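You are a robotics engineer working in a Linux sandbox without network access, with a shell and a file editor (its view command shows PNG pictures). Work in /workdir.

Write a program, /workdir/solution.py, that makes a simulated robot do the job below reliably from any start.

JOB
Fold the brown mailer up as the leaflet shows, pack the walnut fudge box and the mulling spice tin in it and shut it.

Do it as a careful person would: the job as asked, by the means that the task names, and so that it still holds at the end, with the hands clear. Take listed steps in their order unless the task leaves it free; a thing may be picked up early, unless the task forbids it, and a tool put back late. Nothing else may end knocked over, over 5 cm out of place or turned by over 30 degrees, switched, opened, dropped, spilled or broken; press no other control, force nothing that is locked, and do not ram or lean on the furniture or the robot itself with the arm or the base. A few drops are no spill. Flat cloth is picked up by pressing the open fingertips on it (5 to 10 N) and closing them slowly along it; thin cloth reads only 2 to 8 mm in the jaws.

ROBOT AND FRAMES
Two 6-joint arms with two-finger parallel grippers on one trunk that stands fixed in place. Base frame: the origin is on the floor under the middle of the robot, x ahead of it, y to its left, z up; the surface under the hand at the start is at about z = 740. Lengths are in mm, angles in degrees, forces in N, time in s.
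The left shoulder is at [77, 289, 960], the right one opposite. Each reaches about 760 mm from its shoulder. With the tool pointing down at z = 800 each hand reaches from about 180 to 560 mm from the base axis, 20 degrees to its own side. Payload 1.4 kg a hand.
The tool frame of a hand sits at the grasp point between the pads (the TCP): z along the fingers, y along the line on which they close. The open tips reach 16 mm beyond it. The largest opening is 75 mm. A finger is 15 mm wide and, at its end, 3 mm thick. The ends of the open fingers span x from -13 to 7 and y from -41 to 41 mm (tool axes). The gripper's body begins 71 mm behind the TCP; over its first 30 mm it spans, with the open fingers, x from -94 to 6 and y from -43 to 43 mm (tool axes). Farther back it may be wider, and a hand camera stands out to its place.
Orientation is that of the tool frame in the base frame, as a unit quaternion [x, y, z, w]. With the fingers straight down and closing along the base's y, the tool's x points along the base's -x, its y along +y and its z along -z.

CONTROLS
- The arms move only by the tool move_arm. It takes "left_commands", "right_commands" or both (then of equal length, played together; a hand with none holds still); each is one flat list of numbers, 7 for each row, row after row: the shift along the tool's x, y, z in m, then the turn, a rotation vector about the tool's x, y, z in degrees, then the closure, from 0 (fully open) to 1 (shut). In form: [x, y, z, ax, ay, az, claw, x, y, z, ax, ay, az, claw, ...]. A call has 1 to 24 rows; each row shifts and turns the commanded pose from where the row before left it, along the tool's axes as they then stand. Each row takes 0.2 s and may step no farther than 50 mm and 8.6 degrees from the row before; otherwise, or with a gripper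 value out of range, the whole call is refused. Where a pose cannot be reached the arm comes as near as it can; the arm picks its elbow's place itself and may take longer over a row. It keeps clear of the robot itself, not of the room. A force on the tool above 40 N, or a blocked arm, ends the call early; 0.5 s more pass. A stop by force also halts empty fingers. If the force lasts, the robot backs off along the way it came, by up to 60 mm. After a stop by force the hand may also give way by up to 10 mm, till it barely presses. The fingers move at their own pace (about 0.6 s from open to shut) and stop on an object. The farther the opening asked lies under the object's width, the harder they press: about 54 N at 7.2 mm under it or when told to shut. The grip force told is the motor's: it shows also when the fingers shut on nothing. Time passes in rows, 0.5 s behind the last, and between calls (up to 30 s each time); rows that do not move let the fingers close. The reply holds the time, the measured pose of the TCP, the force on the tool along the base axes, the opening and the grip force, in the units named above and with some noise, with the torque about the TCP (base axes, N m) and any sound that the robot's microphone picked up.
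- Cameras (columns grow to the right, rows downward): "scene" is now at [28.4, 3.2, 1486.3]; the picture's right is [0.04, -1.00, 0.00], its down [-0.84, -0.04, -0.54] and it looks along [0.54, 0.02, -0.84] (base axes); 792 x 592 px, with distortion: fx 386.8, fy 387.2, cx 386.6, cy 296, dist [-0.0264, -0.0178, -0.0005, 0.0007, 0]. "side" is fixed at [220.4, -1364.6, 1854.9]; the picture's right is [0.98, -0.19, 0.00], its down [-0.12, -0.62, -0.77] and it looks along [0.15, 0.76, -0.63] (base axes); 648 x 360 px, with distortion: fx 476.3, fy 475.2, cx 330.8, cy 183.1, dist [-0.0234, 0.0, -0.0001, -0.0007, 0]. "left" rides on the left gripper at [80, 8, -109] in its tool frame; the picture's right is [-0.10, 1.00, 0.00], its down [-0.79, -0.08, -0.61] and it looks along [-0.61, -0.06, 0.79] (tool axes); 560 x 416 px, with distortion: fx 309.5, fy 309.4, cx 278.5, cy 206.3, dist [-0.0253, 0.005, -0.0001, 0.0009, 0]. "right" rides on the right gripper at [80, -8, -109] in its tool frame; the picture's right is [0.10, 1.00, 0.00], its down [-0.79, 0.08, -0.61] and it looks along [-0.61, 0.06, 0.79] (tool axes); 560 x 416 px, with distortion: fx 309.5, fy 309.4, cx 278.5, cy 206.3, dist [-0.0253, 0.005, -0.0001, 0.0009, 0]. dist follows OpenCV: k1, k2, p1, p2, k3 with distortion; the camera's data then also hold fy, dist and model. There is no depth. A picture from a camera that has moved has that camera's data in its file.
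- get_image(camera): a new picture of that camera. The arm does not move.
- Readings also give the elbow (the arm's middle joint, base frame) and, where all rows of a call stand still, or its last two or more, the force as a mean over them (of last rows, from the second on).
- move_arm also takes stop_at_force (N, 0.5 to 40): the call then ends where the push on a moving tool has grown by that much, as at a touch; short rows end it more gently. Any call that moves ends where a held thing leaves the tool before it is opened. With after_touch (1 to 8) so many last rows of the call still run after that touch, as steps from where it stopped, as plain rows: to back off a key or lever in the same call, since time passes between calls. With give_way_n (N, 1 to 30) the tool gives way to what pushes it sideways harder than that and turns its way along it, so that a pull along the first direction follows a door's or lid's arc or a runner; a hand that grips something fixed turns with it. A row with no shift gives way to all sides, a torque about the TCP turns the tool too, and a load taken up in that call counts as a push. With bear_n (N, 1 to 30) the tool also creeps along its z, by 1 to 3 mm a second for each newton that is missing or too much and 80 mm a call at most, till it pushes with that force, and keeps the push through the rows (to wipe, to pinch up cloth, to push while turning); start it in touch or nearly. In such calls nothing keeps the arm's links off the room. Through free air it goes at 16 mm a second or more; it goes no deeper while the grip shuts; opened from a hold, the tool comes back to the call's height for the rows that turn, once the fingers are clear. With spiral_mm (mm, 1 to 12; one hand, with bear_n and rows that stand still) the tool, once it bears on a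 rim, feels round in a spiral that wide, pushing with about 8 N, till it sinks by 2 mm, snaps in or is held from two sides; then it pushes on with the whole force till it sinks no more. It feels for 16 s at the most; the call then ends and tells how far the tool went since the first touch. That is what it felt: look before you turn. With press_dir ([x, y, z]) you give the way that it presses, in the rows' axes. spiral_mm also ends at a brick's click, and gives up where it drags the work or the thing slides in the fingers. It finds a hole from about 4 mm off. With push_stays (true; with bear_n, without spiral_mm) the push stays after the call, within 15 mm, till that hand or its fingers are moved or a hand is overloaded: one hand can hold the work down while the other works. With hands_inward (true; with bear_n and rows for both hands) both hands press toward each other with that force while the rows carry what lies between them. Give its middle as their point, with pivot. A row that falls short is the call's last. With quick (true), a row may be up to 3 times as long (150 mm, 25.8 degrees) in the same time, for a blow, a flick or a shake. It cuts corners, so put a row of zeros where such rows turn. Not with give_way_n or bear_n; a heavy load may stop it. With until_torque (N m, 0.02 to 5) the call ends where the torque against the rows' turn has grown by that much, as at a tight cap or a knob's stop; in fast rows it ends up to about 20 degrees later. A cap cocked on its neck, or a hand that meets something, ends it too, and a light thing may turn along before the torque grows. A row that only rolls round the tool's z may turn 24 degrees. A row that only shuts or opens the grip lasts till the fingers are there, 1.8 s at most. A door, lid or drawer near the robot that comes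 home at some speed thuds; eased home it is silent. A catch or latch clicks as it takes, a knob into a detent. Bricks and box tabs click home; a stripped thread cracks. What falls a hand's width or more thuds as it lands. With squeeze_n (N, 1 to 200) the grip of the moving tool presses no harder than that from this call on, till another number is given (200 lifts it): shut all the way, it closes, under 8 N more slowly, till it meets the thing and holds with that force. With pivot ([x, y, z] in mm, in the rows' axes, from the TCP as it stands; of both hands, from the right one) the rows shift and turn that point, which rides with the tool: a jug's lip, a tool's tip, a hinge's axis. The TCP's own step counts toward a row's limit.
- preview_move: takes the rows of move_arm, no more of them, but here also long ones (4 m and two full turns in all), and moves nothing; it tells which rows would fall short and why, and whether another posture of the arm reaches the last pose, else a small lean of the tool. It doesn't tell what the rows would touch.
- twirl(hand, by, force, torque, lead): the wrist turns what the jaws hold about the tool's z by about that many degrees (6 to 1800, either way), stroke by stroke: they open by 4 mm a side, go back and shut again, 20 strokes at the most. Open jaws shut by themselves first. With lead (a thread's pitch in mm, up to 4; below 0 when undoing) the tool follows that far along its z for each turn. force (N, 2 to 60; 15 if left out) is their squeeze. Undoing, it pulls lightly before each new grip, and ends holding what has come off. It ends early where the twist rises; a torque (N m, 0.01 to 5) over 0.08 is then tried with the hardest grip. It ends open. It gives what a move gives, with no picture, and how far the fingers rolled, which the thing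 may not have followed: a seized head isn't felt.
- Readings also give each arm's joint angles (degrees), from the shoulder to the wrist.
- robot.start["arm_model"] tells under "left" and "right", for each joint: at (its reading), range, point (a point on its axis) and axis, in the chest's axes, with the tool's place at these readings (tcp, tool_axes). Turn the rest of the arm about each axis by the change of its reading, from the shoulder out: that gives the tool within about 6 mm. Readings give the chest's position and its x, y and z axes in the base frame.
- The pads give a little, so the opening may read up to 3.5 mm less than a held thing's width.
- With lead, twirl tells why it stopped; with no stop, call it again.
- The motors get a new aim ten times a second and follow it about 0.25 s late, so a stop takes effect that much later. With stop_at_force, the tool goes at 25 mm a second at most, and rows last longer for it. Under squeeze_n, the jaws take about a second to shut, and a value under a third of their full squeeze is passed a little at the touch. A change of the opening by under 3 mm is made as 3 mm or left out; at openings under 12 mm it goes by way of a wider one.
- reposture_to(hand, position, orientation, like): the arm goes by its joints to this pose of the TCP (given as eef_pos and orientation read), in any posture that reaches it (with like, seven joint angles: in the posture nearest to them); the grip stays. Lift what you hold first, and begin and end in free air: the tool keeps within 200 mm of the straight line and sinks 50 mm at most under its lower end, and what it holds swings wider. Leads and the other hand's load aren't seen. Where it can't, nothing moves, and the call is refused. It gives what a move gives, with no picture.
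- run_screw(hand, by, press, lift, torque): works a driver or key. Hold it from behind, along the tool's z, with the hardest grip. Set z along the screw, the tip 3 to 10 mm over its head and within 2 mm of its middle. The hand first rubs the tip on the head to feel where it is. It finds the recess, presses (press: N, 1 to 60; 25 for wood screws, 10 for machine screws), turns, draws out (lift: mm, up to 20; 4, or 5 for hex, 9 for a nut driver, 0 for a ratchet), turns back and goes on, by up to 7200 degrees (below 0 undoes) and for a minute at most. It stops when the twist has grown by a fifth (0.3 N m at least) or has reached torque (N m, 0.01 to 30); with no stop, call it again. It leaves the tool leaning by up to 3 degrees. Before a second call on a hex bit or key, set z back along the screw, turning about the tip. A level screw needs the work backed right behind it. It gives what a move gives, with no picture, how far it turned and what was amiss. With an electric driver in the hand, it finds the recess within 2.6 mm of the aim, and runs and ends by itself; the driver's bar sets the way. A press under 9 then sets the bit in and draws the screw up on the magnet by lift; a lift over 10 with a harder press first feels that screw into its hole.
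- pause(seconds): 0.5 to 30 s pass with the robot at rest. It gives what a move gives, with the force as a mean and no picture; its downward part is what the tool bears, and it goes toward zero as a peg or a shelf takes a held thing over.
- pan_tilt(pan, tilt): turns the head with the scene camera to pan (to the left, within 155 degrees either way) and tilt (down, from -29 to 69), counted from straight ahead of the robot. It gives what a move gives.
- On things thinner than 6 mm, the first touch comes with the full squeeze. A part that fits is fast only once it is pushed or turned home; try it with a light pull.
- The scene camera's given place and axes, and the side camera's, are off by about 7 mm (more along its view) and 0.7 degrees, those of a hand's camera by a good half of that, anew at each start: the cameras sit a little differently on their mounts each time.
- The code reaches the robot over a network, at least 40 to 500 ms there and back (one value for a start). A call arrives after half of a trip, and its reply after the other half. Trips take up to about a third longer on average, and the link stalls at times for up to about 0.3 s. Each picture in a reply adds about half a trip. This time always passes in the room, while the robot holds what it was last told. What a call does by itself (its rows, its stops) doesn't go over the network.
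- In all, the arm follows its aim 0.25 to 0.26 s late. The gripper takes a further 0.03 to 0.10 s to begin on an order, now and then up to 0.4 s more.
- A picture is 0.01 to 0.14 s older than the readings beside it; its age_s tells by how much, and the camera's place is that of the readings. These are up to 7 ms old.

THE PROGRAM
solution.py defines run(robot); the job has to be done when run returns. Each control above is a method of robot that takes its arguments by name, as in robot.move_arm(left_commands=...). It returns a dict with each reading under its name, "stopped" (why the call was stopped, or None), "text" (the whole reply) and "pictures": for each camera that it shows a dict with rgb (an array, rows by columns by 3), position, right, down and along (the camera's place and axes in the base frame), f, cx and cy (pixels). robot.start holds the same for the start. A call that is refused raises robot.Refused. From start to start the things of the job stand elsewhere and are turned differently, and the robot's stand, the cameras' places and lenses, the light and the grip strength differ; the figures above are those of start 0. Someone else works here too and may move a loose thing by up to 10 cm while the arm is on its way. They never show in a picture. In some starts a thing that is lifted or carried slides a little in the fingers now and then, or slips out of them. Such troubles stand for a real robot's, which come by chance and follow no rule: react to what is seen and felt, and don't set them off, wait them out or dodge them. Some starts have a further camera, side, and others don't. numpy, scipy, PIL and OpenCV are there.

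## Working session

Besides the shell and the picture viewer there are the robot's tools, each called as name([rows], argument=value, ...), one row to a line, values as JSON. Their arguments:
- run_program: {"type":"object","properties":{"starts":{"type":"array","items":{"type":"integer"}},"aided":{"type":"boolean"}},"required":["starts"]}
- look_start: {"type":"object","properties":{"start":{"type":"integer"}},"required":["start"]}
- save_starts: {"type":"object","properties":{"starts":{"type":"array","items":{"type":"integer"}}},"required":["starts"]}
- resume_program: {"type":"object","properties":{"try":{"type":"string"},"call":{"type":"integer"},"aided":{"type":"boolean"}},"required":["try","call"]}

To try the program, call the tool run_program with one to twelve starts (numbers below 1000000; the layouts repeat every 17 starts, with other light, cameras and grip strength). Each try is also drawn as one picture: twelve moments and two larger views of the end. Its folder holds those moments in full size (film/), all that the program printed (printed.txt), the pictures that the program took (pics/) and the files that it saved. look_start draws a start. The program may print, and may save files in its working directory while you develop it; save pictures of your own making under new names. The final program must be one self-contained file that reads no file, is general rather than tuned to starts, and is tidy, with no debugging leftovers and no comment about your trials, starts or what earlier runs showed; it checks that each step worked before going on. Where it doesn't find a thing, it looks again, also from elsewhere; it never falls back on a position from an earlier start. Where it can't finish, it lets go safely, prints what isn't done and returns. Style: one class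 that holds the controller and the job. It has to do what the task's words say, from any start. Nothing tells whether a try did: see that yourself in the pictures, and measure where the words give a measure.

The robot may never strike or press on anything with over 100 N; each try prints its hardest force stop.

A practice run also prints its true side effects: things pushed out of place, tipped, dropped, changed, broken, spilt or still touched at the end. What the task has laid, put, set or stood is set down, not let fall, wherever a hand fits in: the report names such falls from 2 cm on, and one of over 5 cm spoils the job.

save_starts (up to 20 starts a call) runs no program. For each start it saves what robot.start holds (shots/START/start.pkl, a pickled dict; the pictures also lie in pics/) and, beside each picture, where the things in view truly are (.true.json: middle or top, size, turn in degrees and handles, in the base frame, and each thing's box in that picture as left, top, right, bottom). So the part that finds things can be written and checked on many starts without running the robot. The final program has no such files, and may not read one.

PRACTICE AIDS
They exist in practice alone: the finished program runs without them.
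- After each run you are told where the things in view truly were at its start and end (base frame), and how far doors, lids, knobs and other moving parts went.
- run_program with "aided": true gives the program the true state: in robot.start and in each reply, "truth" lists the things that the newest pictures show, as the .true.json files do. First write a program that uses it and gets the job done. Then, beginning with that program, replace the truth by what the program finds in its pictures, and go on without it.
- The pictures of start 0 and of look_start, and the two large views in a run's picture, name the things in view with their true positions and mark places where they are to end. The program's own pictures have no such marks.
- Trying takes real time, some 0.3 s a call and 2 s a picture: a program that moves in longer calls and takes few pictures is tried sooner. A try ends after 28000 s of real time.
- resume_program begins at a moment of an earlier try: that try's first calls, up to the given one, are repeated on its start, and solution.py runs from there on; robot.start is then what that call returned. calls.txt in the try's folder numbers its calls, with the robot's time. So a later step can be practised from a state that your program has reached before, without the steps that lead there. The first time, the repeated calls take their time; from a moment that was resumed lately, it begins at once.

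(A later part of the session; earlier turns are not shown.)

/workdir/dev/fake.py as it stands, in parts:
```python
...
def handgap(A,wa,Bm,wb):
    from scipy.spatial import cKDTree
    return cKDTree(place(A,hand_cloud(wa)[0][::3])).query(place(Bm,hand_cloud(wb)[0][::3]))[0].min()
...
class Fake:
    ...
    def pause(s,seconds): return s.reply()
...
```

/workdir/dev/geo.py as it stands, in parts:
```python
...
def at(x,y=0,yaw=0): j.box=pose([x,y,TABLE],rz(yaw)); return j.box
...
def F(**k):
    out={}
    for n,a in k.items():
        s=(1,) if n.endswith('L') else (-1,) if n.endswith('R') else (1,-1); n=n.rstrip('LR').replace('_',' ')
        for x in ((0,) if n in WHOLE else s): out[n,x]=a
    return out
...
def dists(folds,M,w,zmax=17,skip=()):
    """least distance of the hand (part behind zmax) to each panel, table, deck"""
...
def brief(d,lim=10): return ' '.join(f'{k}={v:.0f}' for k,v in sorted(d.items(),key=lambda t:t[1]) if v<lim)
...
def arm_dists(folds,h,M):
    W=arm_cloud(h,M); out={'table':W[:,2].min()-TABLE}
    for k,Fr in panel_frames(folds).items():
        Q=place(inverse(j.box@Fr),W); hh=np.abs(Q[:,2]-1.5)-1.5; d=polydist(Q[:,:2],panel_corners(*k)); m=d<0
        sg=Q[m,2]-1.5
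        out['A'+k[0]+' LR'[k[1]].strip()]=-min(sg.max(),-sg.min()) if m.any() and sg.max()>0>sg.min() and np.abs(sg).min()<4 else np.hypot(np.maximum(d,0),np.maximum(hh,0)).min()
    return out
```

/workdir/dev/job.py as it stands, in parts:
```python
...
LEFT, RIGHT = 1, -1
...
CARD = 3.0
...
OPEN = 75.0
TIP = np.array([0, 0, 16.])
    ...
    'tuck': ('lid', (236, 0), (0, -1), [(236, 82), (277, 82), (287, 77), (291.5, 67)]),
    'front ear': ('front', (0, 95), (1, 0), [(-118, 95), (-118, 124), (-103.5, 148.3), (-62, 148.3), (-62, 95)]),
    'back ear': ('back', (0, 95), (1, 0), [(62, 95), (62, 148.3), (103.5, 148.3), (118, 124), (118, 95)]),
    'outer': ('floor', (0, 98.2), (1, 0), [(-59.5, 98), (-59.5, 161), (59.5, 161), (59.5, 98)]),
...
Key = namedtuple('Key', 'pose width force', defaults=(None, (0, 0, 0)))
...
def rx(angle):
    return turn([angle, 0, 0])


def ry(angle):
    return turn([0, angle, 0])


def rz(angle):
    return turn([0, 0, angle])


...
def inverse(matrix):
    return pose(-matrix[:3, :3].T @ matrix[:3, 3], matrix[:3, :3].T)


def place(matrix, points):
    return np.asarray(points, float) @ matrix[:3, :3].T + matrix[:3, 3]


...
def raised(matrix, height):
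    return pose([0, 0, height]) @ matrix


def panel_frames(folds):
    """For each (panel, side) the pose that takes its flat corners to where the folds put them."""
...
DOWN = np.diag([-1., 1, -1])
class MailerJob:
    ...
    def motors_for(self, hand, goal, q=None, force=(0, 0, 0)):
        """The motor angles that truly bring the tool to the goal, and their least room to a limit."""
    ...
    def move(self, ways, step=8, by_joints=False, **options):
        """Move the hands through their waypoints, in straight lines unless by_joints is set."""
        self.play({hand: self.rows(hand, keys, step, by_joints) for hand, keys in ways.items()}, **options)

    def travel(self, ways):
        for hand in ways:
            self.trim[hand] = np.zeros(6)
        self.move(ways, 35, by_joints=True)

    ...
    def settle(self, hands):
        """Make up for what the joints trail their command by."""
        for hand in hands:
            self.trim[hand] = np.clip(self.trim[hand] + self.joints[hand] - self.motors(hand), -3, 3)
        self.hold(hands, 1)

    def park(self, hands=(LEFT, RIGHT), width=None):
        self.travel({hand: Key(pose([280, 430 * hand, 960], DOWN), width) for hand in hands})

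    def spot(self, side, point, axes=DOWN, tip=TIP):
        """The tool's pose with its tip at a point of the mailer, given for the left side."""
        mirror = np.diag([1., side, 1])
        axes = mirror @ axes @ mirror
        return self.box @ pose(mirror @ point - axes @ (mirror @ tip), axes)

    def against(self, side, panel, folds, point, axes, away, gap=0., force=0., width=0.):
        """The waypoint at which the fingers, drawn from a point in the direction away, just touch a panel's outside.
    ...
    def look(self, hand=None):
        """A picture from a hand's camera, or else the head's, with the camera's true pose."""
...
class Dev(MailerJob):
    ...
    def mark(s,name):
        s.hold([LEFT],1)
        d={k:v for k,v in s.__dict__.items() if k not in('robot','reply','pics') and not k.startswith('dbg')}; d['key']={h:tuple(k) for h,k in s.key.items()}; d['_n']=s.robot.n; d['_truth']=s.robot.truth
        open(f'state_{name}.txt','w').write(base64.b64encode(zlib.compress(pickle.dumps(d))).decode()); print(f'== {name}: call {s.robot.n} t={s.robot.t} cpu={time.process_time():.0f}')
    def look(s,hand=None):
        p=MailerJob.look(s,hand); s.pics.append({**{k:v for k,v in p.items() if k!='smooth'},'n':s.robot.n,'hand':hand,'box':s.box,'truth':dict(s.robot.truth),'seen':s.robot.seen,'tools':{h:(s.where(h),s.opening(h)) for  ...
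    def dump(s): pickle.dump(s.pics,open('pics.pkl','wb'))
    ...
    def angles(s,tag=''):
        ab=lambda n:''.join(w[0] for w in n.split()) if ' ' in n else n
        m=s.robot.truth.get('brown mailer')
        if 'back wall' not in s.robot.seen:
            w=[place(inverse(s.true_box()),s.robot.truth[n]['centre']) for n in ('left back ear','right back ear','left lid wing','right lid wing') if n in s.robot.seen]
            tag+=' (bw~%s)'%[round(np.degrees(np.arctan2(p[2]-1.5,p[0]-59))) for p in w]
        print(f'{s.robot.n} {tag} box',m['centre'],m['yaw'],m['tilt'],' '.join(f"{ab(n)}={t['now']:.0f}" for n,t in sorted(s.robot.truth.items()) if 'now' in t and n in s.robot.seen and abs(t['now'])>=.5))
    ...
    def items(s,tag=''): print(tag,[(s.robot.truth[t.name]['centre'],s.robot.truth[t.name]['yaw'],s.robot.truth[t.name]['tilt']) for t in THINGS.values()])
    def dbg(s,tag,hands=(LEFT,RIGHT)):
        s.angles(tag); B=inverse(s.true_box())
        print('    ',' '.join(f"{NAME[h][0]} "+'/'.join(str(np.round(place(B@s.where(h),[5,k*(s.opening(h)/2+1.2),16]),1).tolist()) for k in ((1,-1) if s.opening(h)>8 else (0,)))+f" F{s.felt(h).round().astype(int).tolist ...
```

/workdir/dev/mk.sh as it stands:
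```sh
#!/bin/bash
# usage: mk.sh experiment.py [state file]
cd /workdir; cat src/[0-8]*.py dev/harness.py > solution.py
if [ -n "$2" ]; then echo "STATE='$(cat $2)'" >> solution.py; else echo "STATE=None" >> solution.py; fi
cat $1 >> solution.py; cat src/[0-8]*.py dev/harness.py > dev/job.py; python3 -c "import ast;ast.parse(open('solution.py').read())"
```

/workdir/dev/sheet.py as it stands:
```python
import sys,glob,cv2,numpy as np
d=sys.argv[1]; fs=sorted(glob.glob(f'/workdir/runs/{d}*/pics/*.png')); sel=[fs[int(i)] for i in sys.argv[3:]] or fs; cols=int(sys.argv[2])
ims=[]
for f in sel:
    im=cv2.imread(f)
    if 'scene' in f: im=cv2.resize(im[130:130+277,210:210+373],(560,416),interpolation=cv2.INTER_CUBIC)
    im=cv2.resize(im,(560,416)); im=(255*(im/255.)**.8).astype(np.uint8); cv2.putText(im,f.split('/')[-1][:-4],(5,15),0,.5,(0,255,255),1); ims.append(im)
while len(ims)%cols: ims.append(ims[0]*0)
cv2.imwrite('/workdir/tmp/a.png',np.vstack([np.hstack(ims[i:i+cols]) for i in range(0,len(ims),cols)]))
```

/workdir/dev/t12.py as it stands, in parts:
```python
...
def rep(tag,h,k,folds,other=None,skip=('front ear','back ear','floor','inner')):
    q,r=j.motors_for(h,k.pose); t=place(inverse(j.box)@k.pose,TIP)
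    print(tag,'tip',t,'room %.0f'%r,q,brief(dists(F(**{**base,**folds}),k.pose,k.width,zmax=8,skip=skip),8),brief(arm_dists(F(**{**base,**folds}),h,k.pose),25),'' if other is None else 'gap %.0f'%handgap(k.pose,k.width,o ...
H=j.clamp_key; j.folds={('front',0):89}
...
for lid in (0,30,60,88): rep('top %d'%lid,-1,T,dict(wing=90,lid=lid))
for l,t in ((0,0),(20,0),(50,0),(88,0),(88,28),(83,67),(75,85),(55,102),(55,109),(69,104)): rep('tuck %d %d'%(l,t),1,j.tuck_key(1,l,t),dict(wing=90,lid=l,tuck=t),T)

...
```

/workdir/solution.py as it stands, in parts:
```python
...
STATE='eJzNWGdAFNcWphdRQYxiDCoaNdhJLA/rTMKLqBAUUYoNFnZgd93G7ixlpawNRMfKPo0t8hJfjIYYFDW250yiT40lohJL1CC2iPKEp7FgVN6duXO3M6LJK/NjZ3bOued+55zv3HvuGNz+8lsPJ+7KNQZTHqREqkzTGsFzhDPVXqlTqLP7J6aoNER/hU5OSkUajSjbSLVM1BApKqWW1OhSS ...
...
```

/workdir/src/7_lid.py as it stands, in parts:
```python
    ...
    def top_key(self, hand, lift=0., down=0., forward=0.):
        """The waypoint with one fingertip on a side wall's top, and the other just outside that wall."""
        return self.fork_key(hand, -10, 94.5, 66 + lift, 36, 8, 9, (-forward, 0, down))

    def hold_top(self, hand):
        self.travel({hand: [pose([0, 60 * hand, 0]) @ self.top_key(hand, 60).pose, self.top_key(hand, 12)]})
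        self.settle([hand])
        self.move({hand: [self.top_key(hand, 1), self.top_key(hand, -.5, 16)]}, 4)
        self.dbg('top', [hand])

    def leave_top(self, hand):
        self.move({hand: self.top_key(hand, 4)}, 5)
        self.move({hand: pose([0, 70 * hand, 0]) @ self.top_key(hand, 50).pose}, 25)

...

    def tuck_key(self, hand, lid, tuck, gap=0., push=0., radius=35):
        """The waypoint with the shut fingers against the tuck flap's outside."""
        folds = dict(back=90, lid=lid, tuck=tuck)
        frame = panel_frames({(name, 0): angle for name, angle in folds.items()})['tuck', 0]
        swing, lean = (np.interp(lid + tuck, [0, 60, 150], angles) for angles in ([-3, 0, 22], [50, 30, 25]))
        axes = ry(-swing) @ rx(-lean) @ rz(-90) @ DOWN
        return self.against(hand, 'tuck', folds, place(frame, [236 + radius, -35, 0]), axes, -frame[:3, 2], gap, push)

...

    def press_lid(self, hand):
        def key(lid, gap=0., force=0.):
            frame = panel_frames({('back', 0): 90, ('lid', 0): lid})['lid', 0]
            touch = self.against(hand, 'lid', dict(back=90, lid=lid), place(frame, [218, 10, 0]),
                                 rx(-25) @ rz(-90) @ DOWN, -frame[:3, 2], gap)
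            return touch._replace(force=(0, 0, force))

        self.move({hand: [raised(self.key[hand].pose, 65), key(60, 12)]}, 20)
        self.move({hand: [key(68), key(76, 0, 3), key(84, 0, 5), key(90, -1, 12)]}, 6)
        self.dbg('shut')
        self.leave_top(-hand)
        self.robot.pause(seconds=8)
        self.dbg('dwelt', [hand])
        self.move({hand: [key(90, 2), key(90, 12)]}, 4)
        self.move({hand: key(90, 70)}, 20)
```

View /workdir/tmp/a.png

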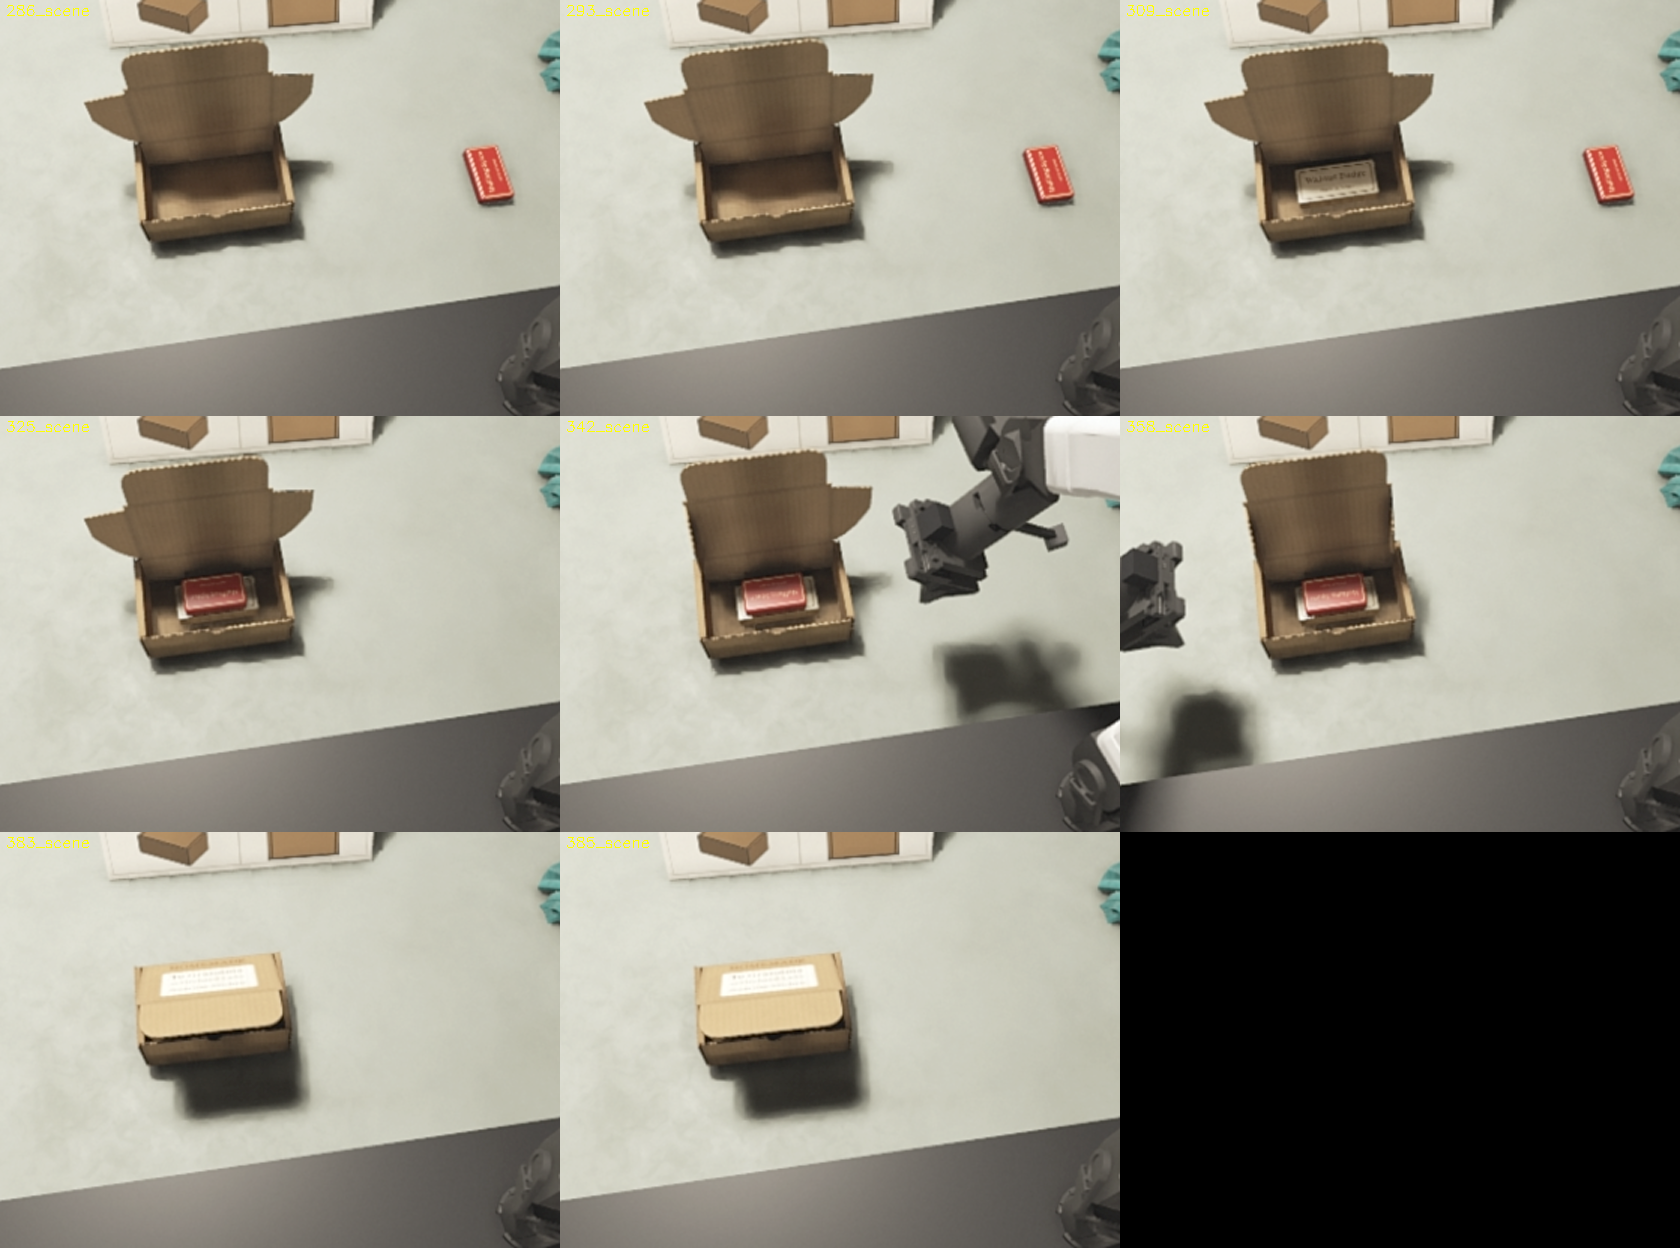

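```bash
cd /workdir && python3 - <<'E'
s=open('src/7_lid.py').read()
a=s.index('    def tuck_key('); b=s.index('    def press_lid(')
new='''    def tuck_clamp(self, hand, lid, tuck, width, back=0.):
        """The waypoint with the tuck flap between the jaws."""
        frame = panel_frames({('back', 0): 90, ('lid', 0): lid, ('tuck', 0): tuck})['tuck', 0]
        axes = ry(-lid - tuck) @ rx(-35) @ rz(-90) @ DOWN
        return Key(self.spot(hand, place(frame, [250, 50, CARD / 2]) - axes[:, 2] * back, axes), width)

    def crease_tuck(self, hand):
        """Bend the tuck flap square in the jaws, while the lid still stands."""
        self.travel({hand: [self.tuck_clamp(hand, 0, 0, 40, 100), self.tuck_clamp(hand, 0, 0, 40, 65)]})
        self.move({hand: [self.tuck_clamp(hand, 0, 0, 40), self.tuck_clamp(hand, -2, 4, 12)]}, 12)
        self.dbg('astride', [hand])
        self.move({hand: [self.tuck_clamp(hand, -tuck / 6, tuck, 4) for tuck in range(12, 97, 12)]}, 9)
        self.dbg('bent', [hand])
        self.robot.pause(seconds=5)
        self.move({hand: [self.tuck_clamp(hand, -13, 80, 8), self.tuck_clamp(hand, -10, 65, 16),
                          self.tuck_clamp(hand, -7, 55, 36)]}, 9)
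        self.dbg('eased', [hand])
        self.move({hand: self.tuck_clamp(hand, -7, 55, 36, 65)}, 18)
        self.dbg('free', [hand])

    def tuck_key(self, hand, lid, tuck, gap=0., push=0., radius=39):
        """The waypoint with the shut fingers against the tuck flap's outside."""
        folds = dict(back=90, lid=lid, tuck=tuck)
        frame = panel_frames({(name, 0): angle for name, angle in folds.items()})['tuck', 0]
        swing = np.interp(lid + tuck, [45, 150], [-3, 22])
        axes = ry(-swing) @ rx(-np.interp(lid + tuck, [45, 150], [40, 25])) @ rz(-90) @ DOWN
        return self.against(hand, 'tuck', folds, place(frame, [236 + radius, -30, 0]), axes, -frame[:3, 2], gap, push)

    def tuck_in(self, hand):
        """Swing the lid down by its tuck flap, and steer the flap in behind the front wall."""
        def key(lid, tuck, gap=0.):
            return self.tuck_key(hand, lid, tuck, gap, np.interp(tuck, [50, 100], [1, 6.5]))

        start = self.tuck_key(hand, -5, 50, 14)
        self.travel({hand: [start._replace(pose=raised(start.pose, 30))]})
        self.move({hand: [start, key(-3, 55), key(10, 62), key(25, 70)]}, 12)
        self.dbg('25/70')
        self.move({hand: [key(38, 80), key(48, 92)]}, 10)
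        self.dbg('48/92')
        self.move({hand: [key(53, 101), key(55, 109)], -hand: self.top_key(-hand, -.5, 18, 4)}, 6)
        self.settle([hand])
        self.dbg('55/109')
        self.move({hand: [key(62, 109), key(69, 104)]}, 4)
        self.dbg('down')
        self.move({hand: [self.tuck_key(hand, 69, 92, 2), self.tuck_key(hand, 69, 90, 15)],
                   -hand: self.top_key(-hand, -.5, 14)}, 4)
        self.dbg('loose')

'''
open('src/7_lid.py','w').write(s[:a]+new+s[b:])
E
cat > dev/e31.py <<'E'
def run(robot):
    j=Dev(robot,STATE)
    try: job(j)
    except Stuck as e: print('STUCK',e); j.dbg('stuck')
    j.dump()
def job(j):
    j.hold_top(RIGHT); j.crease_tuck(LEFT); j.look(); j.mark('creased')
    j.tuck_in(LEFT); j.look(); j.mark('tucked'); j.press_lid(LEFT); j.park(); j.look(); j.angles('end'); j.robot.pause(seconds=10); j.look(); j.angles('end')
E
dev/mk.sh dev/e31.py runs/056_start4/state_wings.txt
cat > dev/t15.py <<'E'
from geo import *
np.set_printoptions(precision=0,suppress=True)
at(398,0); base=dict(back=90,front=89,outer=90,top=90,inner=90,front_ear=90,back_ear=90,wing=90)
def rep(tag,h,k,folds,other=None,skip=('front ear','back ear','floor','inner')):
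    q,r=j.motors_for(h,k.pose); t=place(inverse(j.box)@k.pose,TIP)
    print(tag,'tip',t,'room %.0f'%r,q,brief(dists(F(**{**base,**folds}),k.pose,k.width,zmax=8,skip=skip),12),brief(arm_dists(F(**{**base,**folds}),h,k.pose),25),'' if other is None else 'gap %.0f'%handgap(k.pose,k.width,other.pose,other.width))
T=j.top_key(-1)
for l,t,w,b in ((0,0,40,100),(0,0,40,0),(-6,36,4,0),(-12,72,4,0),(-16,96,4,0),(-17,104,4,0),(-7,55,36,0),(-7,55,36,65)): rep('clamp %d %d'%(l,t),1,j.tuck_clamp(1,l,t,w,b),dict(lid=l,tuck=t),T)
for l,t in ((-5,50),(10,62),(25,70),(38,80),(48,92),(55,109),(62,109),(69,104)): rep('tuck %d %d'%(l,t),1,j.tuck_key(1,l,t),dict(lid=l,tuck=t),T)
E
cd dev && python3 t15.py; cd .. && python3 dev/fake.py 4 | tail -5
```

```text
clamp 0 0 tip [ 59. 107. 274.] room 6 [ 17.  33.  53.  82.  57. -69.]   gap 240
clamp 0 0 tip [ 59.  50. 192.] room 29 [ 24.  34.  71.  59.  58. -61.]   gap 158
clamp -6 36 tip [ 64.  50. 190.] room 55 [ 30.  13. 110.  15.  73. -63.] tuck=0  gap 159
clamp -12 72 tip [ 71.  50. 183.] room 37 [ 35.  11. 138. -35.  86. -73.] tuck=0  gap 129
clamp -16 96 tip [ 77.  50. 177.] room 12 [ 37.  28. 146. -76.  91. -84.] tuck=0 wingL=2  gap 118
clamp -17 104 tip [ 78.  50. 174.] room -2 [ 37.  37. 145. -90.  92. -88.] wingL=-1 tuck=0 deck=10  gap 118
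clamp -7 55 tip [ 62.  50. 187.] room 46 [ 34.   8. 129. -14.  82. -68.]   gap 137
clamp -7 55 tip [ 23.  87. 223.] room 39 [ 32.  -8. 136.  -4.  80. -69.]   gap 195
tuck -5 50 tip [ 45. -30. 210.] room 30 [ 32.  39.  61.  58.  55. -50.] tuck=4  gap 89
tuck 10 62 tip [  4. -30. 194.] room 44 [ 38.  27.  83.  44.  64. -47.] tuck=6  gap 80
tuck 25 70 tip [-28. -30. 169.] room 56 [ 43.  20.  98.  32.  72. -44.] tuck=7  gap 74
tuck 38 80 tip [-48. -30. 140.] room 65 [ 48.  18. 108.  23.  80. -42.] tuck=8  gap 72
tuck 48 92 tip [-54. -30. 114.] room 61 [ 52.  19. 114.  14.  88. -42.] tuck=7  gap 62
tuck 55 109 tip [-50. -30.  94.] room 59 [ 53.  22. 116.   9.  91. -42.] tuck=4  gap 50
tuck 62 109 tip [-52. -30.  80.] room 58 [ 53.  23. 117.   6.  91. -42.] tuck=3 lid=12  gap 48
tuck 69 104 tip [-57. -30.  67.] room 56 [ 54.  25. 119.   3.  91. -41.] tuck=3 front=8 lid=10  gap 47
     l [-62.1,25.2,56.6] F[0,0,0] w0 g5 r [-14.5,-108.3,49.5]/[-14.6,-118.1,43.7] F[0,0,0] w9 g5
335 dwelt box [394.0, -1.0, 741.0] -90.0 0 bw=89 fw=90 lbe=90 lfe=90 liw=92 llw=94 low=90 lwt=87 lid=-1 rbe=90 rfe=90 riw=99 rlw=96 row=90 rwt=80
     l [-62.1,25.2,56.6] F[0,0,0] w0 g5
339 end box [394.0, -1.0, 741.0] -90.0 0 bw=89 fw=90 lbe=90 lfe=90 liw=92 llw=94 low=90 lwt=87 lid=-1 rbe=90 rfe=90 riw=99 rlw=96 row=90 rwt=80
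341 end box [394.0, -1.0, 741.0] -90.0 0 bw=89 fw=90 lbe=90 lfe=90 liw=92 llw=94 low=90 lwt=87 lid=-1 rbe=90 rfe=90 riw=99 rlw=96 row=90 rwt=80
```

```bash
cd /workdir && sed -i 's/for tuck in range(12, 97, 12)/for tuck in range(15, 91, 15)/' src/7_lid.py && dev/mk.sh dev/e31.py runs/056_start4/state_wings.txt
```

```text
(no output)
```

resume_program(try="056_start4", call=310, aided=true)

```text
start 4: the program ran to its end; ended at 793 s after 32 calls; force stops 0; side effects: none; picture: runs/057_start4/film.png
truly, at the start (base frame, mm): brown mailer middle [272.0, -24.0, 741.0], turned -107.0 degrees; walnut fudge box middle [328.0, 281.0, 750.0], turned -102.0 degrees; brown mailer inside top [276.0, -25.0, 743.0], turned -107.0 degrees; mulling spice tin middle [344.0, -349.0, 749.0], turned -73.0 degrees; brown mailer left outer wall middle [309.0, 101.0, 741.0], turned to -0.0 degrees (shut 90.0, open 0.0); brown mailer left wall top middle [319.0, 134.0, 741.0], turned to 0.0 degrees (shut 90.0, open 0.0); brown mailer left inner wall middle [329.0, 167.0, 741.0], turned to 0.0 degrees (shut 90.0, open 0.0); brown mailer left back ear middle [392.0, 67.0, 741.0], turned to 0.0 degrees (shut 90.0, open 0.0); brown mailer left front ear middle [221.0, 118.0, 741.0], turned to -0.0 degrees (shut 90.0, open 0.0); brown mailer back wall middle [359.0, -49.0, 741.0], turned to -0.0 degrees (shut 90.0, open 0.0); brown mailer front wall middle [186.0, 2.0, 741.0], turned to 0.0 degrees (shut 90.0, open 0.0); brown mailer right back ear middle [324.0, -165.0, 741.0], turned to 0.0 degrees (shut 90.0, open 0.0); brown mailer right outer wall middle [236.0, -148.0, 741.0], turned to -0.0 degrees (shut 90.0, open 0.0); brown mailer left lid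 wing middle [477.0, 31.0, 741.0], turned to 0.0 degrees (shut 90.0, open 0.0); brown mailer right wall top middle [226.0, -182.0, 741.0], turned to 0.0 degrees (shut 90.0, open 0.0); brown mailer right inner wall middle [216.0, -215.0, 741.0], turned to 0.0 degrees (shut 90.0, open 0.0)
truly, at the end (base frame, mm): brown mailer middle [437.0, -2.0, 741.0], turned -101.0 degrees; walnut fudge box middle [441.0, -7.0, 753.0], turned -100.0 degrees; brown mailer inside top [441.0, -3.0, 743.0], turned -101.0 degrees; mulling spice tin middle [440.0, -5.0, 772.0], turned 81.0 degrees; teal t-shirt middle [506.0, -629.0, 774.0], its own corners (two of the hem, then the upper outer ends) [[506.0, -698.0, 742.0], [507.0, -641.0, 741.0], [600.0, -601.0, 741.0], [425.0, -688.0, 745.0]], the middle of its top edge [512.0, -538.0, 741.0], 21% lying open; brown mailer right lid wing middle [428.0, -87.0, 839.0], turned to 95.4 degrees (shut 90.0, open 0.0); brown mailer right wall top middle [419.0, -96.0, 805.0], turned to 80.4 degrees (shut 90.0, open 0.0); brown mailer right outer wall middle [418.0, -99.0, 773.0], turned to 89.6 degrees (shut 90.0, open 0.0); brown mailer right inner wall middle [419.0, -92.0, 775.0], turned to 98.9 degrees (shut 90.0, open 0.0); brown mailer left wall top middle [456.0, 91.0, 805.0], turned to 87.0 degrees (shut 90.0, open 0.0); brown mailer left lid wing middle [461.0, 80.0, 839.0], turned to 94.2 degrees (shut 90.0, open 0.0); brown mailer left outer wall middle [457.0, 94.0, 773.0], turned to 89.6 degrees (shut 90.0, open 0.0); brown mailer left inner wall middle [455.0, 87.0, 774.0], turned to 92.3 degrees (shut 90.0, open 0.0); brown mailer tuck flap middle [404.0, 4.0, 897.0], turned to 57.4 degrees (shut 90.0, open 0.0)
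truly, parts that move: brown mailer left outer wall turns from 90 (shut) to 0 (open) degrees: -0 at the start, -0 to 89.6 on the way, 89.6 at the end; brown mailer left wall top turns from 90 (shut) to 0 (open) degrees: 0 at the start, 0 to 87.1 on the way, 87 at the end; brown mailer left inner wall turns from 90 (shut) to 0 (open) degrees: 0 at the start, 0 to 92.3 on the way, 92.3 at the end; brown mailer left back ear turns from 90 (shut) to 0 (open) degrees: 0 at the start, 0 to 0 on the way, 0 at the end; brown mailer left front ear turns from 90 (shut) to 0 (open) degrees: -0 at the start, -0 to -0 on the way, -0 at the end; brown mailer back wall turns from 90 (shut) to 0 (open) degrees: -0 at the start, -0 to 91.2 on the way, 89.7 at the end; brown mailer front wall turns from 90 (shut) to 0 (open) degrees: 0 at the start, 0 to 91.2 on the way, 90.6 at the end; brown mailer right back ear turns from 90 (shut) to 0 (open) degrees: 0 at the start, 0 to 0 on the way, 0 at the end
row=90 rwt=80
     l [70.4,53.5,190.6]/[53.6,53.6,190.0] F[-4,2,-2] w14 g0
  [316] stopped in row 10 (left hand): the held thing left the tool; the commanded pose is now the measured one
317 bent box [400.0, 0.0, 741.0] -92.0 0 bw=87 fw=90 liw=92 llw=94 low=90 lwt=87 lid=-5 riw=99 rlw=96 row=90 rwt=80 tf=80
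     l [69.9,54.4,182.1] F[-1,0,3] w4 g4
319 eased box [400.0, 0.0, 741.0] -92.0 0 bw=89 fw=90 liw=92 llw=94 low=90 lwt=87 lid=-1 riw=99 rlw=96 row=90 rwt=80 tf=46
     l [69.0,55.8,199.7]/[43.4,55.0,171.4] F[1,-1,-1] w36 g0
320 free box [400.0, 0.0, 741.0] -92.0 0 bw=89 fw=90 liw=92 llw=94 low=90 lwt=87 lid=-1 riw=99 rlw=96 row=90 rwt=80 tf=46
     l [29.6,91.2,234.6]/[4.0,90.2,206.3] F[2,-2,0] w36 g0
== creased: call 322 t=738.0 cpu=1
324 25/70 box [400.0, 0.0, 741.0] -92.0 0 bw=91 fw=90 liw=92 llw=94 low=90 lwt=87 lid=30 riw=99 rlw=96 row=90 rwt=80 tf=62
     l [-31.3,-26.0,164.3] F[2,-1,3] w0 g42 r [-11.6,-94.7,66.2]/[-11.3,-103.4,59.7] F[0,0,17] w8 g6
325 48/92 box [400.0, 0.0, 741.0] -92.0 0 bw=91 fw=90 liw=92 llw=94 low=90 lwt=87 lid=55 riw=99 rlw=96 row=90 rwt=80 tf=74
     l [-60.1,-23.2,111.1] F[-2,1,4] w0 g43 r [-11.4,-94.7,66.3]/[-11.2,-103.4,59.7] F[0,0,16] w8 g5
327 55/109 box [400.0, 0.0, 741.0] -92.0 0 bw=89 fw=90 liw=92 llw=94 low=90 lwt=87 lid=64 riw=99 rlw=96 row=90 rwt=80 tf=96
     l [-54.7,-24.2,89.8] F[-5,4,5] w0 g42 r [-11.3,-95.0,66.1]/[-11.0,-103.7,59.5] F[-3,-2,16] w8 g5
328 down box [404.0, 0.0, 741.0] -93.0 0 bw=89 fw=91 liw=92 llw=94 low=90 lwt=87 lid=67 riw=99 rlw=96 row=90 rwt=80 tf=95
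     l [-60.2,-34.1,70.5] F[-6,1,5] w0 g43 r [-11.4,-95.2,66.0]/[-10.9,-103.9,59.4] F[-3,0,16] w8 g5
329 loose box [404.0, 0.0, 741.0] -93.0 0 bw=91 fw=91 liw=92 llw=94 low=90 lwt=87 lid=66 riw=99 rlw=96 row=90 rwt=80 tf=69
     l [-87.3,-37.5,74.6] F[1,0,0] w0 g42 r [-11.5,-94.9,66.4]/[-11.0,-103.4,60.0] F[2,1,13] w8 g4
== tucked: call 331 t=757.1 cpu=1
333 shut box [410.0, 0.0, 741.0] -96.0 0 bw=88 fw=91 llw=94 low=90 lwt=87 lid=54 rlw=96 row=90 rwt=80 tf=93
     l [-70.6,9.9,58.5] F[-4,0,4] w0 g42 r [-11.4,-96.1,66.4]/[-10.4,-104.6,60.0] F[2,1,12] w8 g4
336 dwelt box [422.0, -2.0, 741.0] -99.0 0 bw=90 fw=91 llw=94 low=90 lwt=87 lid=52 rlw=96 row=90 rwt=80 tf=86
     l [-80.2,9.9,58.1] F[-2,2,2] w0 g43
340 end (bw~[118, 118]) box [437.0, -2.0, 741.0] -101.0 0 liw=92 llw=94 low=90 lwt=87 riw=99 rlw=95 row=90 rwt=80 tf=57
342 end (bw~[118, 118]) box [437.0, -2.0, 741.0] -101.0 0 liw=92 llw=94 low=90 lwt=87 riw=99 rlw=95 row=90 rwt=80 tf=57
```

```bash
cd /workdir && head -12 runs/057_start4/printed.txt; ls runs/057_start4/film; python3 dev/sheet.py 057 2
```

```text
313 top box [394.0, -1.0, 741.0] -90.0 0 bw=89 fw=90 liw=92 llw=94 low=90 lwt=87 lid=-1 riw=99 rlw=96 row=90 rwt=80
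     r [-10.1,-96.5,65.7] F[1,-4,20] w7 g0
315 astride box [394.0, -1.0, 741.0] -90.0 0 bw=89 fw=90 liw=92 llw=94 low=90 lwt=87 lid=-1 riw=99 rlw=96 row=90 rwt=80
     l [70.4,53.5,190.6]/[53.6,53.6,190.0] F[-4,2,-2] w14 g0
  [316] stopped in row 10 (left hand): the held thing left the tool; the commanded pose is now the measured one
317 bent box [400.0, 0.0, 741.0] -92.0 0 bw=87 fw=90 liw=92 llw=94 low=90 lwt=87 lid=-5 riw=99 rlw=96 row=90 rwt=80 tf=80
     l [69.9,54.4,182.1] F[-1,0,3] w4 g4
319 eased box [400.0, 0.0, 741.0] -92.0 0 bw=89 fw=90 liw=92 llw=94 low=90 lwt=87 lid=-1 riw=99 rlw=96 row=90 rwt=80 tf=46
     l [69.0,55.8,199.7]/[43.4,55.0,171.4] F[1,-1,-1] w36 g0
320 free box [400.0, 0.0, 741.0] -92.0 0 bw=89 fw=90 liw=92 llw=94 low=90 lwt=87 lid=-1 riw=99 rlw=96 row=90 rwt=80 tf=46
     l [29.6,91.2,234.6]/[4.0,90.2,206.3] F[2,-2,0] w36 g0
== creased: call 322 t=738.0 cpu=1
00_544s.png
01_576s.png
02_608s.png
03_641s.png
04_674s.png
05_712s.png
06_712s.png
07_737s.png
08_756s.png
09_782s.png
10_793s.png
11_793s.png
```

View /workdir/runs/057_start4/film.png

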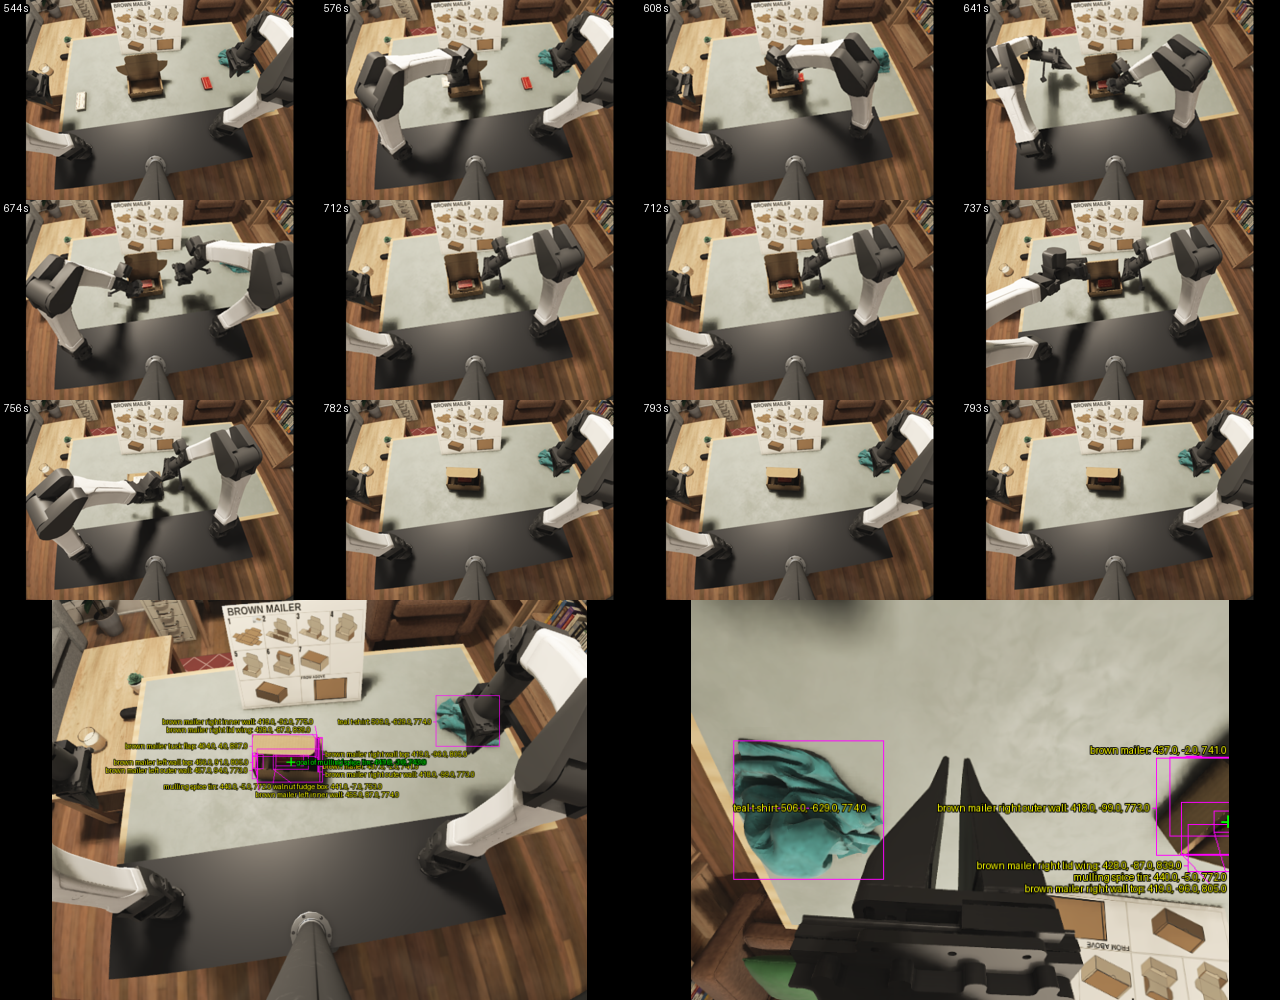

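```bash
cd /workdir && python3 - <<'E'
s=open('src/7_lid.py').read()
a=s.index('    def crease_tuck(')
new='''    def crease_tuck(self, hand):
        """Bend the tuck flap nearly square in the jaws, while the lid still stands."""
        self.travel({hand: [self.tuck_clamp(hand, 0, 0, 40, 100), self.tuck_clamp(hand, 0, 0, 40, 65)]})
        self.move({hand: [self.tuck_clamp(hand, 0, 0, 40), self.tuck_clamp(hand, 0, 4, 12)]}, 12)
        self.move({hand: [self.tuck_clamp(hand, -tuck / 16, tuck, 5) for tuck in range(14, 85, 14)]}, 9)
        self.dbg('bent', [hand])
        self.robot.pause(seconds=5)
        self.move({hand: [self.tuck_clamp(hand, -4, 72, 8), self.tuck_clamp(hand, -3, 58, 16),
                          self.tuck_clamp(hand, -1, 47, 36)]}, 9)
        self.move({hand: self.tuck_clamp(hand, -1, 47, 36, 65)}, 18)
        self.dbg('free', [hand])

    def ridge_key(self, hand, lid, tuck, tilt, push=0., gap=0.):
        """The waypoint with the front finger on the tuck flap and, where the jaws allow it, the rear one on the lid."""
        frames = panel_frames({('back', 0): 90, ('lid', 0): lid, ('tuck', 0): tuck})
        front, inward = place(frames['tuck', 0], [271, -15, -gap]), frames['lid', 0][:3, 2]
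        span = (place(frames['lid', 0], [200, 0, 0]) - front) @ inward / (ry(-tilt)[:, 0] @ inward)
        width = span if tuck > 75 and 0 < span < OPEN else OPEN
        goal = self.spot(hand, front, ry(-tilt) @ rx(-np.interp(lid, [0, 45], [35, 20])) @ rz(-90) @ DOWN, [5, -width / 2, 16])
        return Key(goal, width, self.box[:3, :3] @ (-push * frames['tuck', 0][:3, 2] - 1.5 * inward))

    def lid_key(self, hand, lid, radius, tilt, force=0., gap=0.):
        """The waypoint with the rear one of the open fingers on the lid."""
        rear = place(panel_frames({('back', 0): 90, ('lid', 0): lid})['lid', 0], [122 + radius, -15, -gap])
        goal = self.spot(hand, rear, ry(-tilt) @ rx(-20) @ rz(-90) @ DOWN, [5, OPEN / 2, 16])
        return Key(goal, OPEN, (0, 0, force))

    def tuck_in(self, hand):
        """Swing the lid down, pinch the tuck flap toward it, and steer the flap in behind the front wall."""
        def keys(*stages):
            return {hand: [self.ridge_key(hand, *stage) for stage in stages]}

        start = self.ridge_key(hand, -2, 44, -5, gap=12)
        self.travel({hand: [start._replace(pose=raised(start.pose, 35))]})
        self.move(keys((-2, 44, -5, 0, 12), (0, 48, -5), (12, 56, -5, 1), (26, 64, -8, 2)), 12, squeeze_n=200)
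        self.dbg('26/64')
        self.move(keys((40, 72, -10, 3), (47, 82, -7, 3)), 10)
        self.dbg('47/82')
        self.move(keys((51, 95, 0, 2)), 6)
        self.dbg('51/95')
        self.move(keys((53, 106, 6), (54, 116, 10)), 5)
        self.settle([hand])
        self.dbg('54/116')
        self.move(keys((62, 115, 17), (68, 112, 22)), 4)
        self.dbg('68/112')
        self.move({hand: [self.lid_key(hand, 70, 60, 16, 3), self.lid_key(hand, 73, 70, 10, 3)]}, 4)
        self.dbg('73')

    def press_lid(self, hand):
        self.move({hand: [self.lid_key(hand, 78, 85, 5, 4), self.lid_key(hand, 84, 98, 0, 5),
                          self.lid_key(hand, 90, 102, 0, 12, -1)]}, 6)
        self.dbg('shut')
        self.leave_top(-hand)
        self.robot.pause(seconds=8)
        self.dbg('dwelt', [hand])
        self.move({hand: [self.lid_key(hand, 90, 102, 0, 0, gap) for gap in (2, 12)]}, 4)
        self.move({hand: self.lid_key(hand, 90, 102, 0, 0, 70)}, 20)
'''
open('src/7_lid.py','w').write(s[:a]+new)
E
dev/mk.sh dev/e31.py runs/056_start4/state_wings.txt
python3 - <<'E'
s=open('/workdir/dev/t15.py').read()
s=s[:s.index('for l,t,w,b')]+'''
for l,t,w,b in ((0,0,40,100),(-5,84,5,0),(-1,47,36,65)): rep('clamp %d %d'%(l,t),1,j.tuck_clamp(1,l,t,w,b),dict(lid=l,tuck=t),T)
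for st in ((-2,44,-5,0,12),(12,56,-5),(26,64,-8),(40,72,-10),(47,82,-7),(51,95,0),(53,106,6),(54,116,10),(62,115,17),(68,112,22)):
    k=j.ridge_key(1,*st); print(round(k.width),place(inverse(j.box)@k.pose,[[5,-k.width/2,16],[5,k.width/2,16]]).ravel(),end=' '); rep(str(st),1,k,dict(lid=st[0],tuck=st[1]),T)
for st in ((70,60,16),(73,70,10),(78,85,5),(84,98,0),(90,102,0)):
    k=j.lid_key(1,*st); print(round(k.width),place(inverse(j.box)@k.pose,[[5,-k.width/2,16],[5,k.width/2,16]]).ravel(),end=' '); rep(str(st),1,k,dict(lid=st[0],tuck=98),T)
'''
open('/workdir/dev/t15.py','w').write(s)
E
cd dev && python3 t15.py; cd .. && python3 dev/fake.py 4 | tail -2
```

```text
clamp 0 0 tip [ 59. 107. 274.] room 6 [ 17.  33.  53.  82.  57. -69.]   gap 240
clamp -5 84 tip [ 55.  50. 181.] room 13 [ 39.  24. 150. -75.  94. -83.] tuck=1 wingL=9  gap 123
clamp -1 47 tip [ 13.  87. 225.] room 40 [ 32. -10. 135.  -0.  80. -68.]   gap 196
75 [ 50. -15. 213. 124. -15. 207.] (-2, 44, -5, 0, 12) tip [ 87. -19. 213.] room -99 [ 30.  60.  21.  84.  57. -54.]   gap 102
75 [  3. -15. 191.  78. -15. 184.] (12, 56, -5) tip [ 41. -19. 190.] room 20 [ 34.  45.  52.  68.  61. -51.] tuck=6  gap 90
75 [-26. -15. 168.  48. -15. 158.] (26, 64, -8) tip [ 11. -19. 165.] room 21 [ 36.  44.  58.  67.  64. -49.] tuck=8  gap 84
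75 [-47. -15. 140.  27. -15. 127.] (40, 72, -10) tip [-10. -20. 135.] room 23 [ 39.  45.  63.  65.  67. -48.] tuck=7  gap 55
61 [-53. -15. 121.   8. -15. 114.] (47, 82, -7) tip [-22. -20. 119.] room 30 [ 41.  41.  73.  58.  70. -46.] tuck=6 lid=7  gap 44
58 [-50. -15. 108.   8. -15. 108.] (51, 95, 0) tip [-21. -20. 110.] room 41 [ 43.  36.  83.  47.  75. -45.] tuck=5 lid=7  gap 43
52 [-46. -15. 101.   6. -15. 106.] (53, 106, 6) tip [-20. -20. 105.] room 50 [ 45.  33.  90.  38.  79. -44.] tuck=4 lid=7  gap 42
47 [-41. -15.  97.   5. -15. 105.] (54, 116, 10) tip [-18. -20. 103.] room 55 [ 46.  31.  95.  33.  83. -44.] tuck=3 lid=6  gap 40
48 [-45. -15.  83.   1. -15.  97.] (62, 115, 17) tip [-23. -20.  92.] room 66 [ 49.  28. 104.  22.  88. -44.] tuck=3 lid=6  gap 34
50 [-48. -15.  72.  -2. -15.  91.] (68, 112, 22) tip [-26. -20.  83.] room 65 [ 51.  27. 110.  14.  93. -44.] tuck=4 lid=7  gap 31
75 [-69. -15.  66.   3. -15.  86.] (70, 60, 16) tip [-33. -20.  78.] room 68 [ 50.  28. 106.  20.  88. -43.] lid=7  gap 28
75 [-81. -15.  73.  -8. -15.  86.] (73, 70, 10) tip [-45. -20.  82.] room 62 [ 49.  29. 103.  26.  84. -42.] lid=8  gap 29
75 [-99. -15.  77. -24. -15.  84.] (78, 85, 5) tip [-61. -20.  82.] room 57 [ 49.  29. 101.  31.  80. -40.] lid=9  gap 28
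75 [-113.  -15.   76.  -38.  -15.   76.] (84, 98, 0) tip [-76. -20.  78.] room 54 [ 49.  31. 100.  34.  76. -39.] lid=8  gap 24
75 [-118.  -15.   66.  -43.  -15.   66.] (90, 102, 0) tip [-80. -20.  68.] room 56 [ 49.  31. 102.  32.  76. -39.] lid=8  gap 21
321 stuck box [394.0, -1.0, 741.0] -90.0 0 bw=89 fw=90 lbe=90 lfe=90 liw=92 llw=94 low=90 lwt=87 lid=-1 rbe=90 rfe=90 riw=99 rlw=96 row=90 rwt=80
     l [28.0,91.4,237.0]/[1.3,91.4,209.4] F[0,0,0] w36 g5 r [-15.0,-110.5,47.3]/[-15.0,-120.4,41.6] F[0,0,0] w9 g5
```

```bash
cd /workdir && python3 - <<'E'
s=open('src/7_lid.py').read()
s=s.replace("self.ridge_key(hand, -2, 44, -5, gap=12)","self.ridge_key(hand, -2, 44, 14, gap=12)").replace("keys((-2, 44, -5, 0, 12), (0, 48, -5), (12, 56, -5, 1), (26, 64, -8, 2))","keys((-2, 44, 14, 0, 12), (0, 48, 12), (12, 56, 2, 1), (26, 64, -6, 2))")
s=s.replace("[271, -15, -gap]","[271, -5, -gap]").replace("[122 + radius, -15, -gap]","[122 + radius, -5, -gap]").replace("self.lid_key(hand, 70, 60, 16, 3), self.lid_key(hand, 73, 70, 10, 3)","self.lid_key(hand, 70, 60, 11, 3), self.lid_key(hand, 73, 70, 7, 3)")
open('src/7_lid.py','w').write(s)
E
dev/mk.sh dev/e31.py runs/056_start4/state_wings.txt; python3 dev/fake.py 4 | grep -i -E "stuck|error|end box" | cut -c1-150
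```

```text
339 end box [394.0, -1.0, 741.0] -90.0 0 bw=89 fw=90 lbe=90 lfe=90 liw=92 llw=94 low=90 lwt=87 lid=-1 rbe=90 rfe=90 riw=99 rlw=96 row=90 rwt=80
341 end box [394.0, -1.0, 741.0] -90.0 0 bw=89 fw=90 lbe=90 lfe=90 liw=92 llw=94 low=90 lwt=87 lid=-1 rbe=90 rfe=90 riw=99 rlw=96 row=90 rwt=80
```

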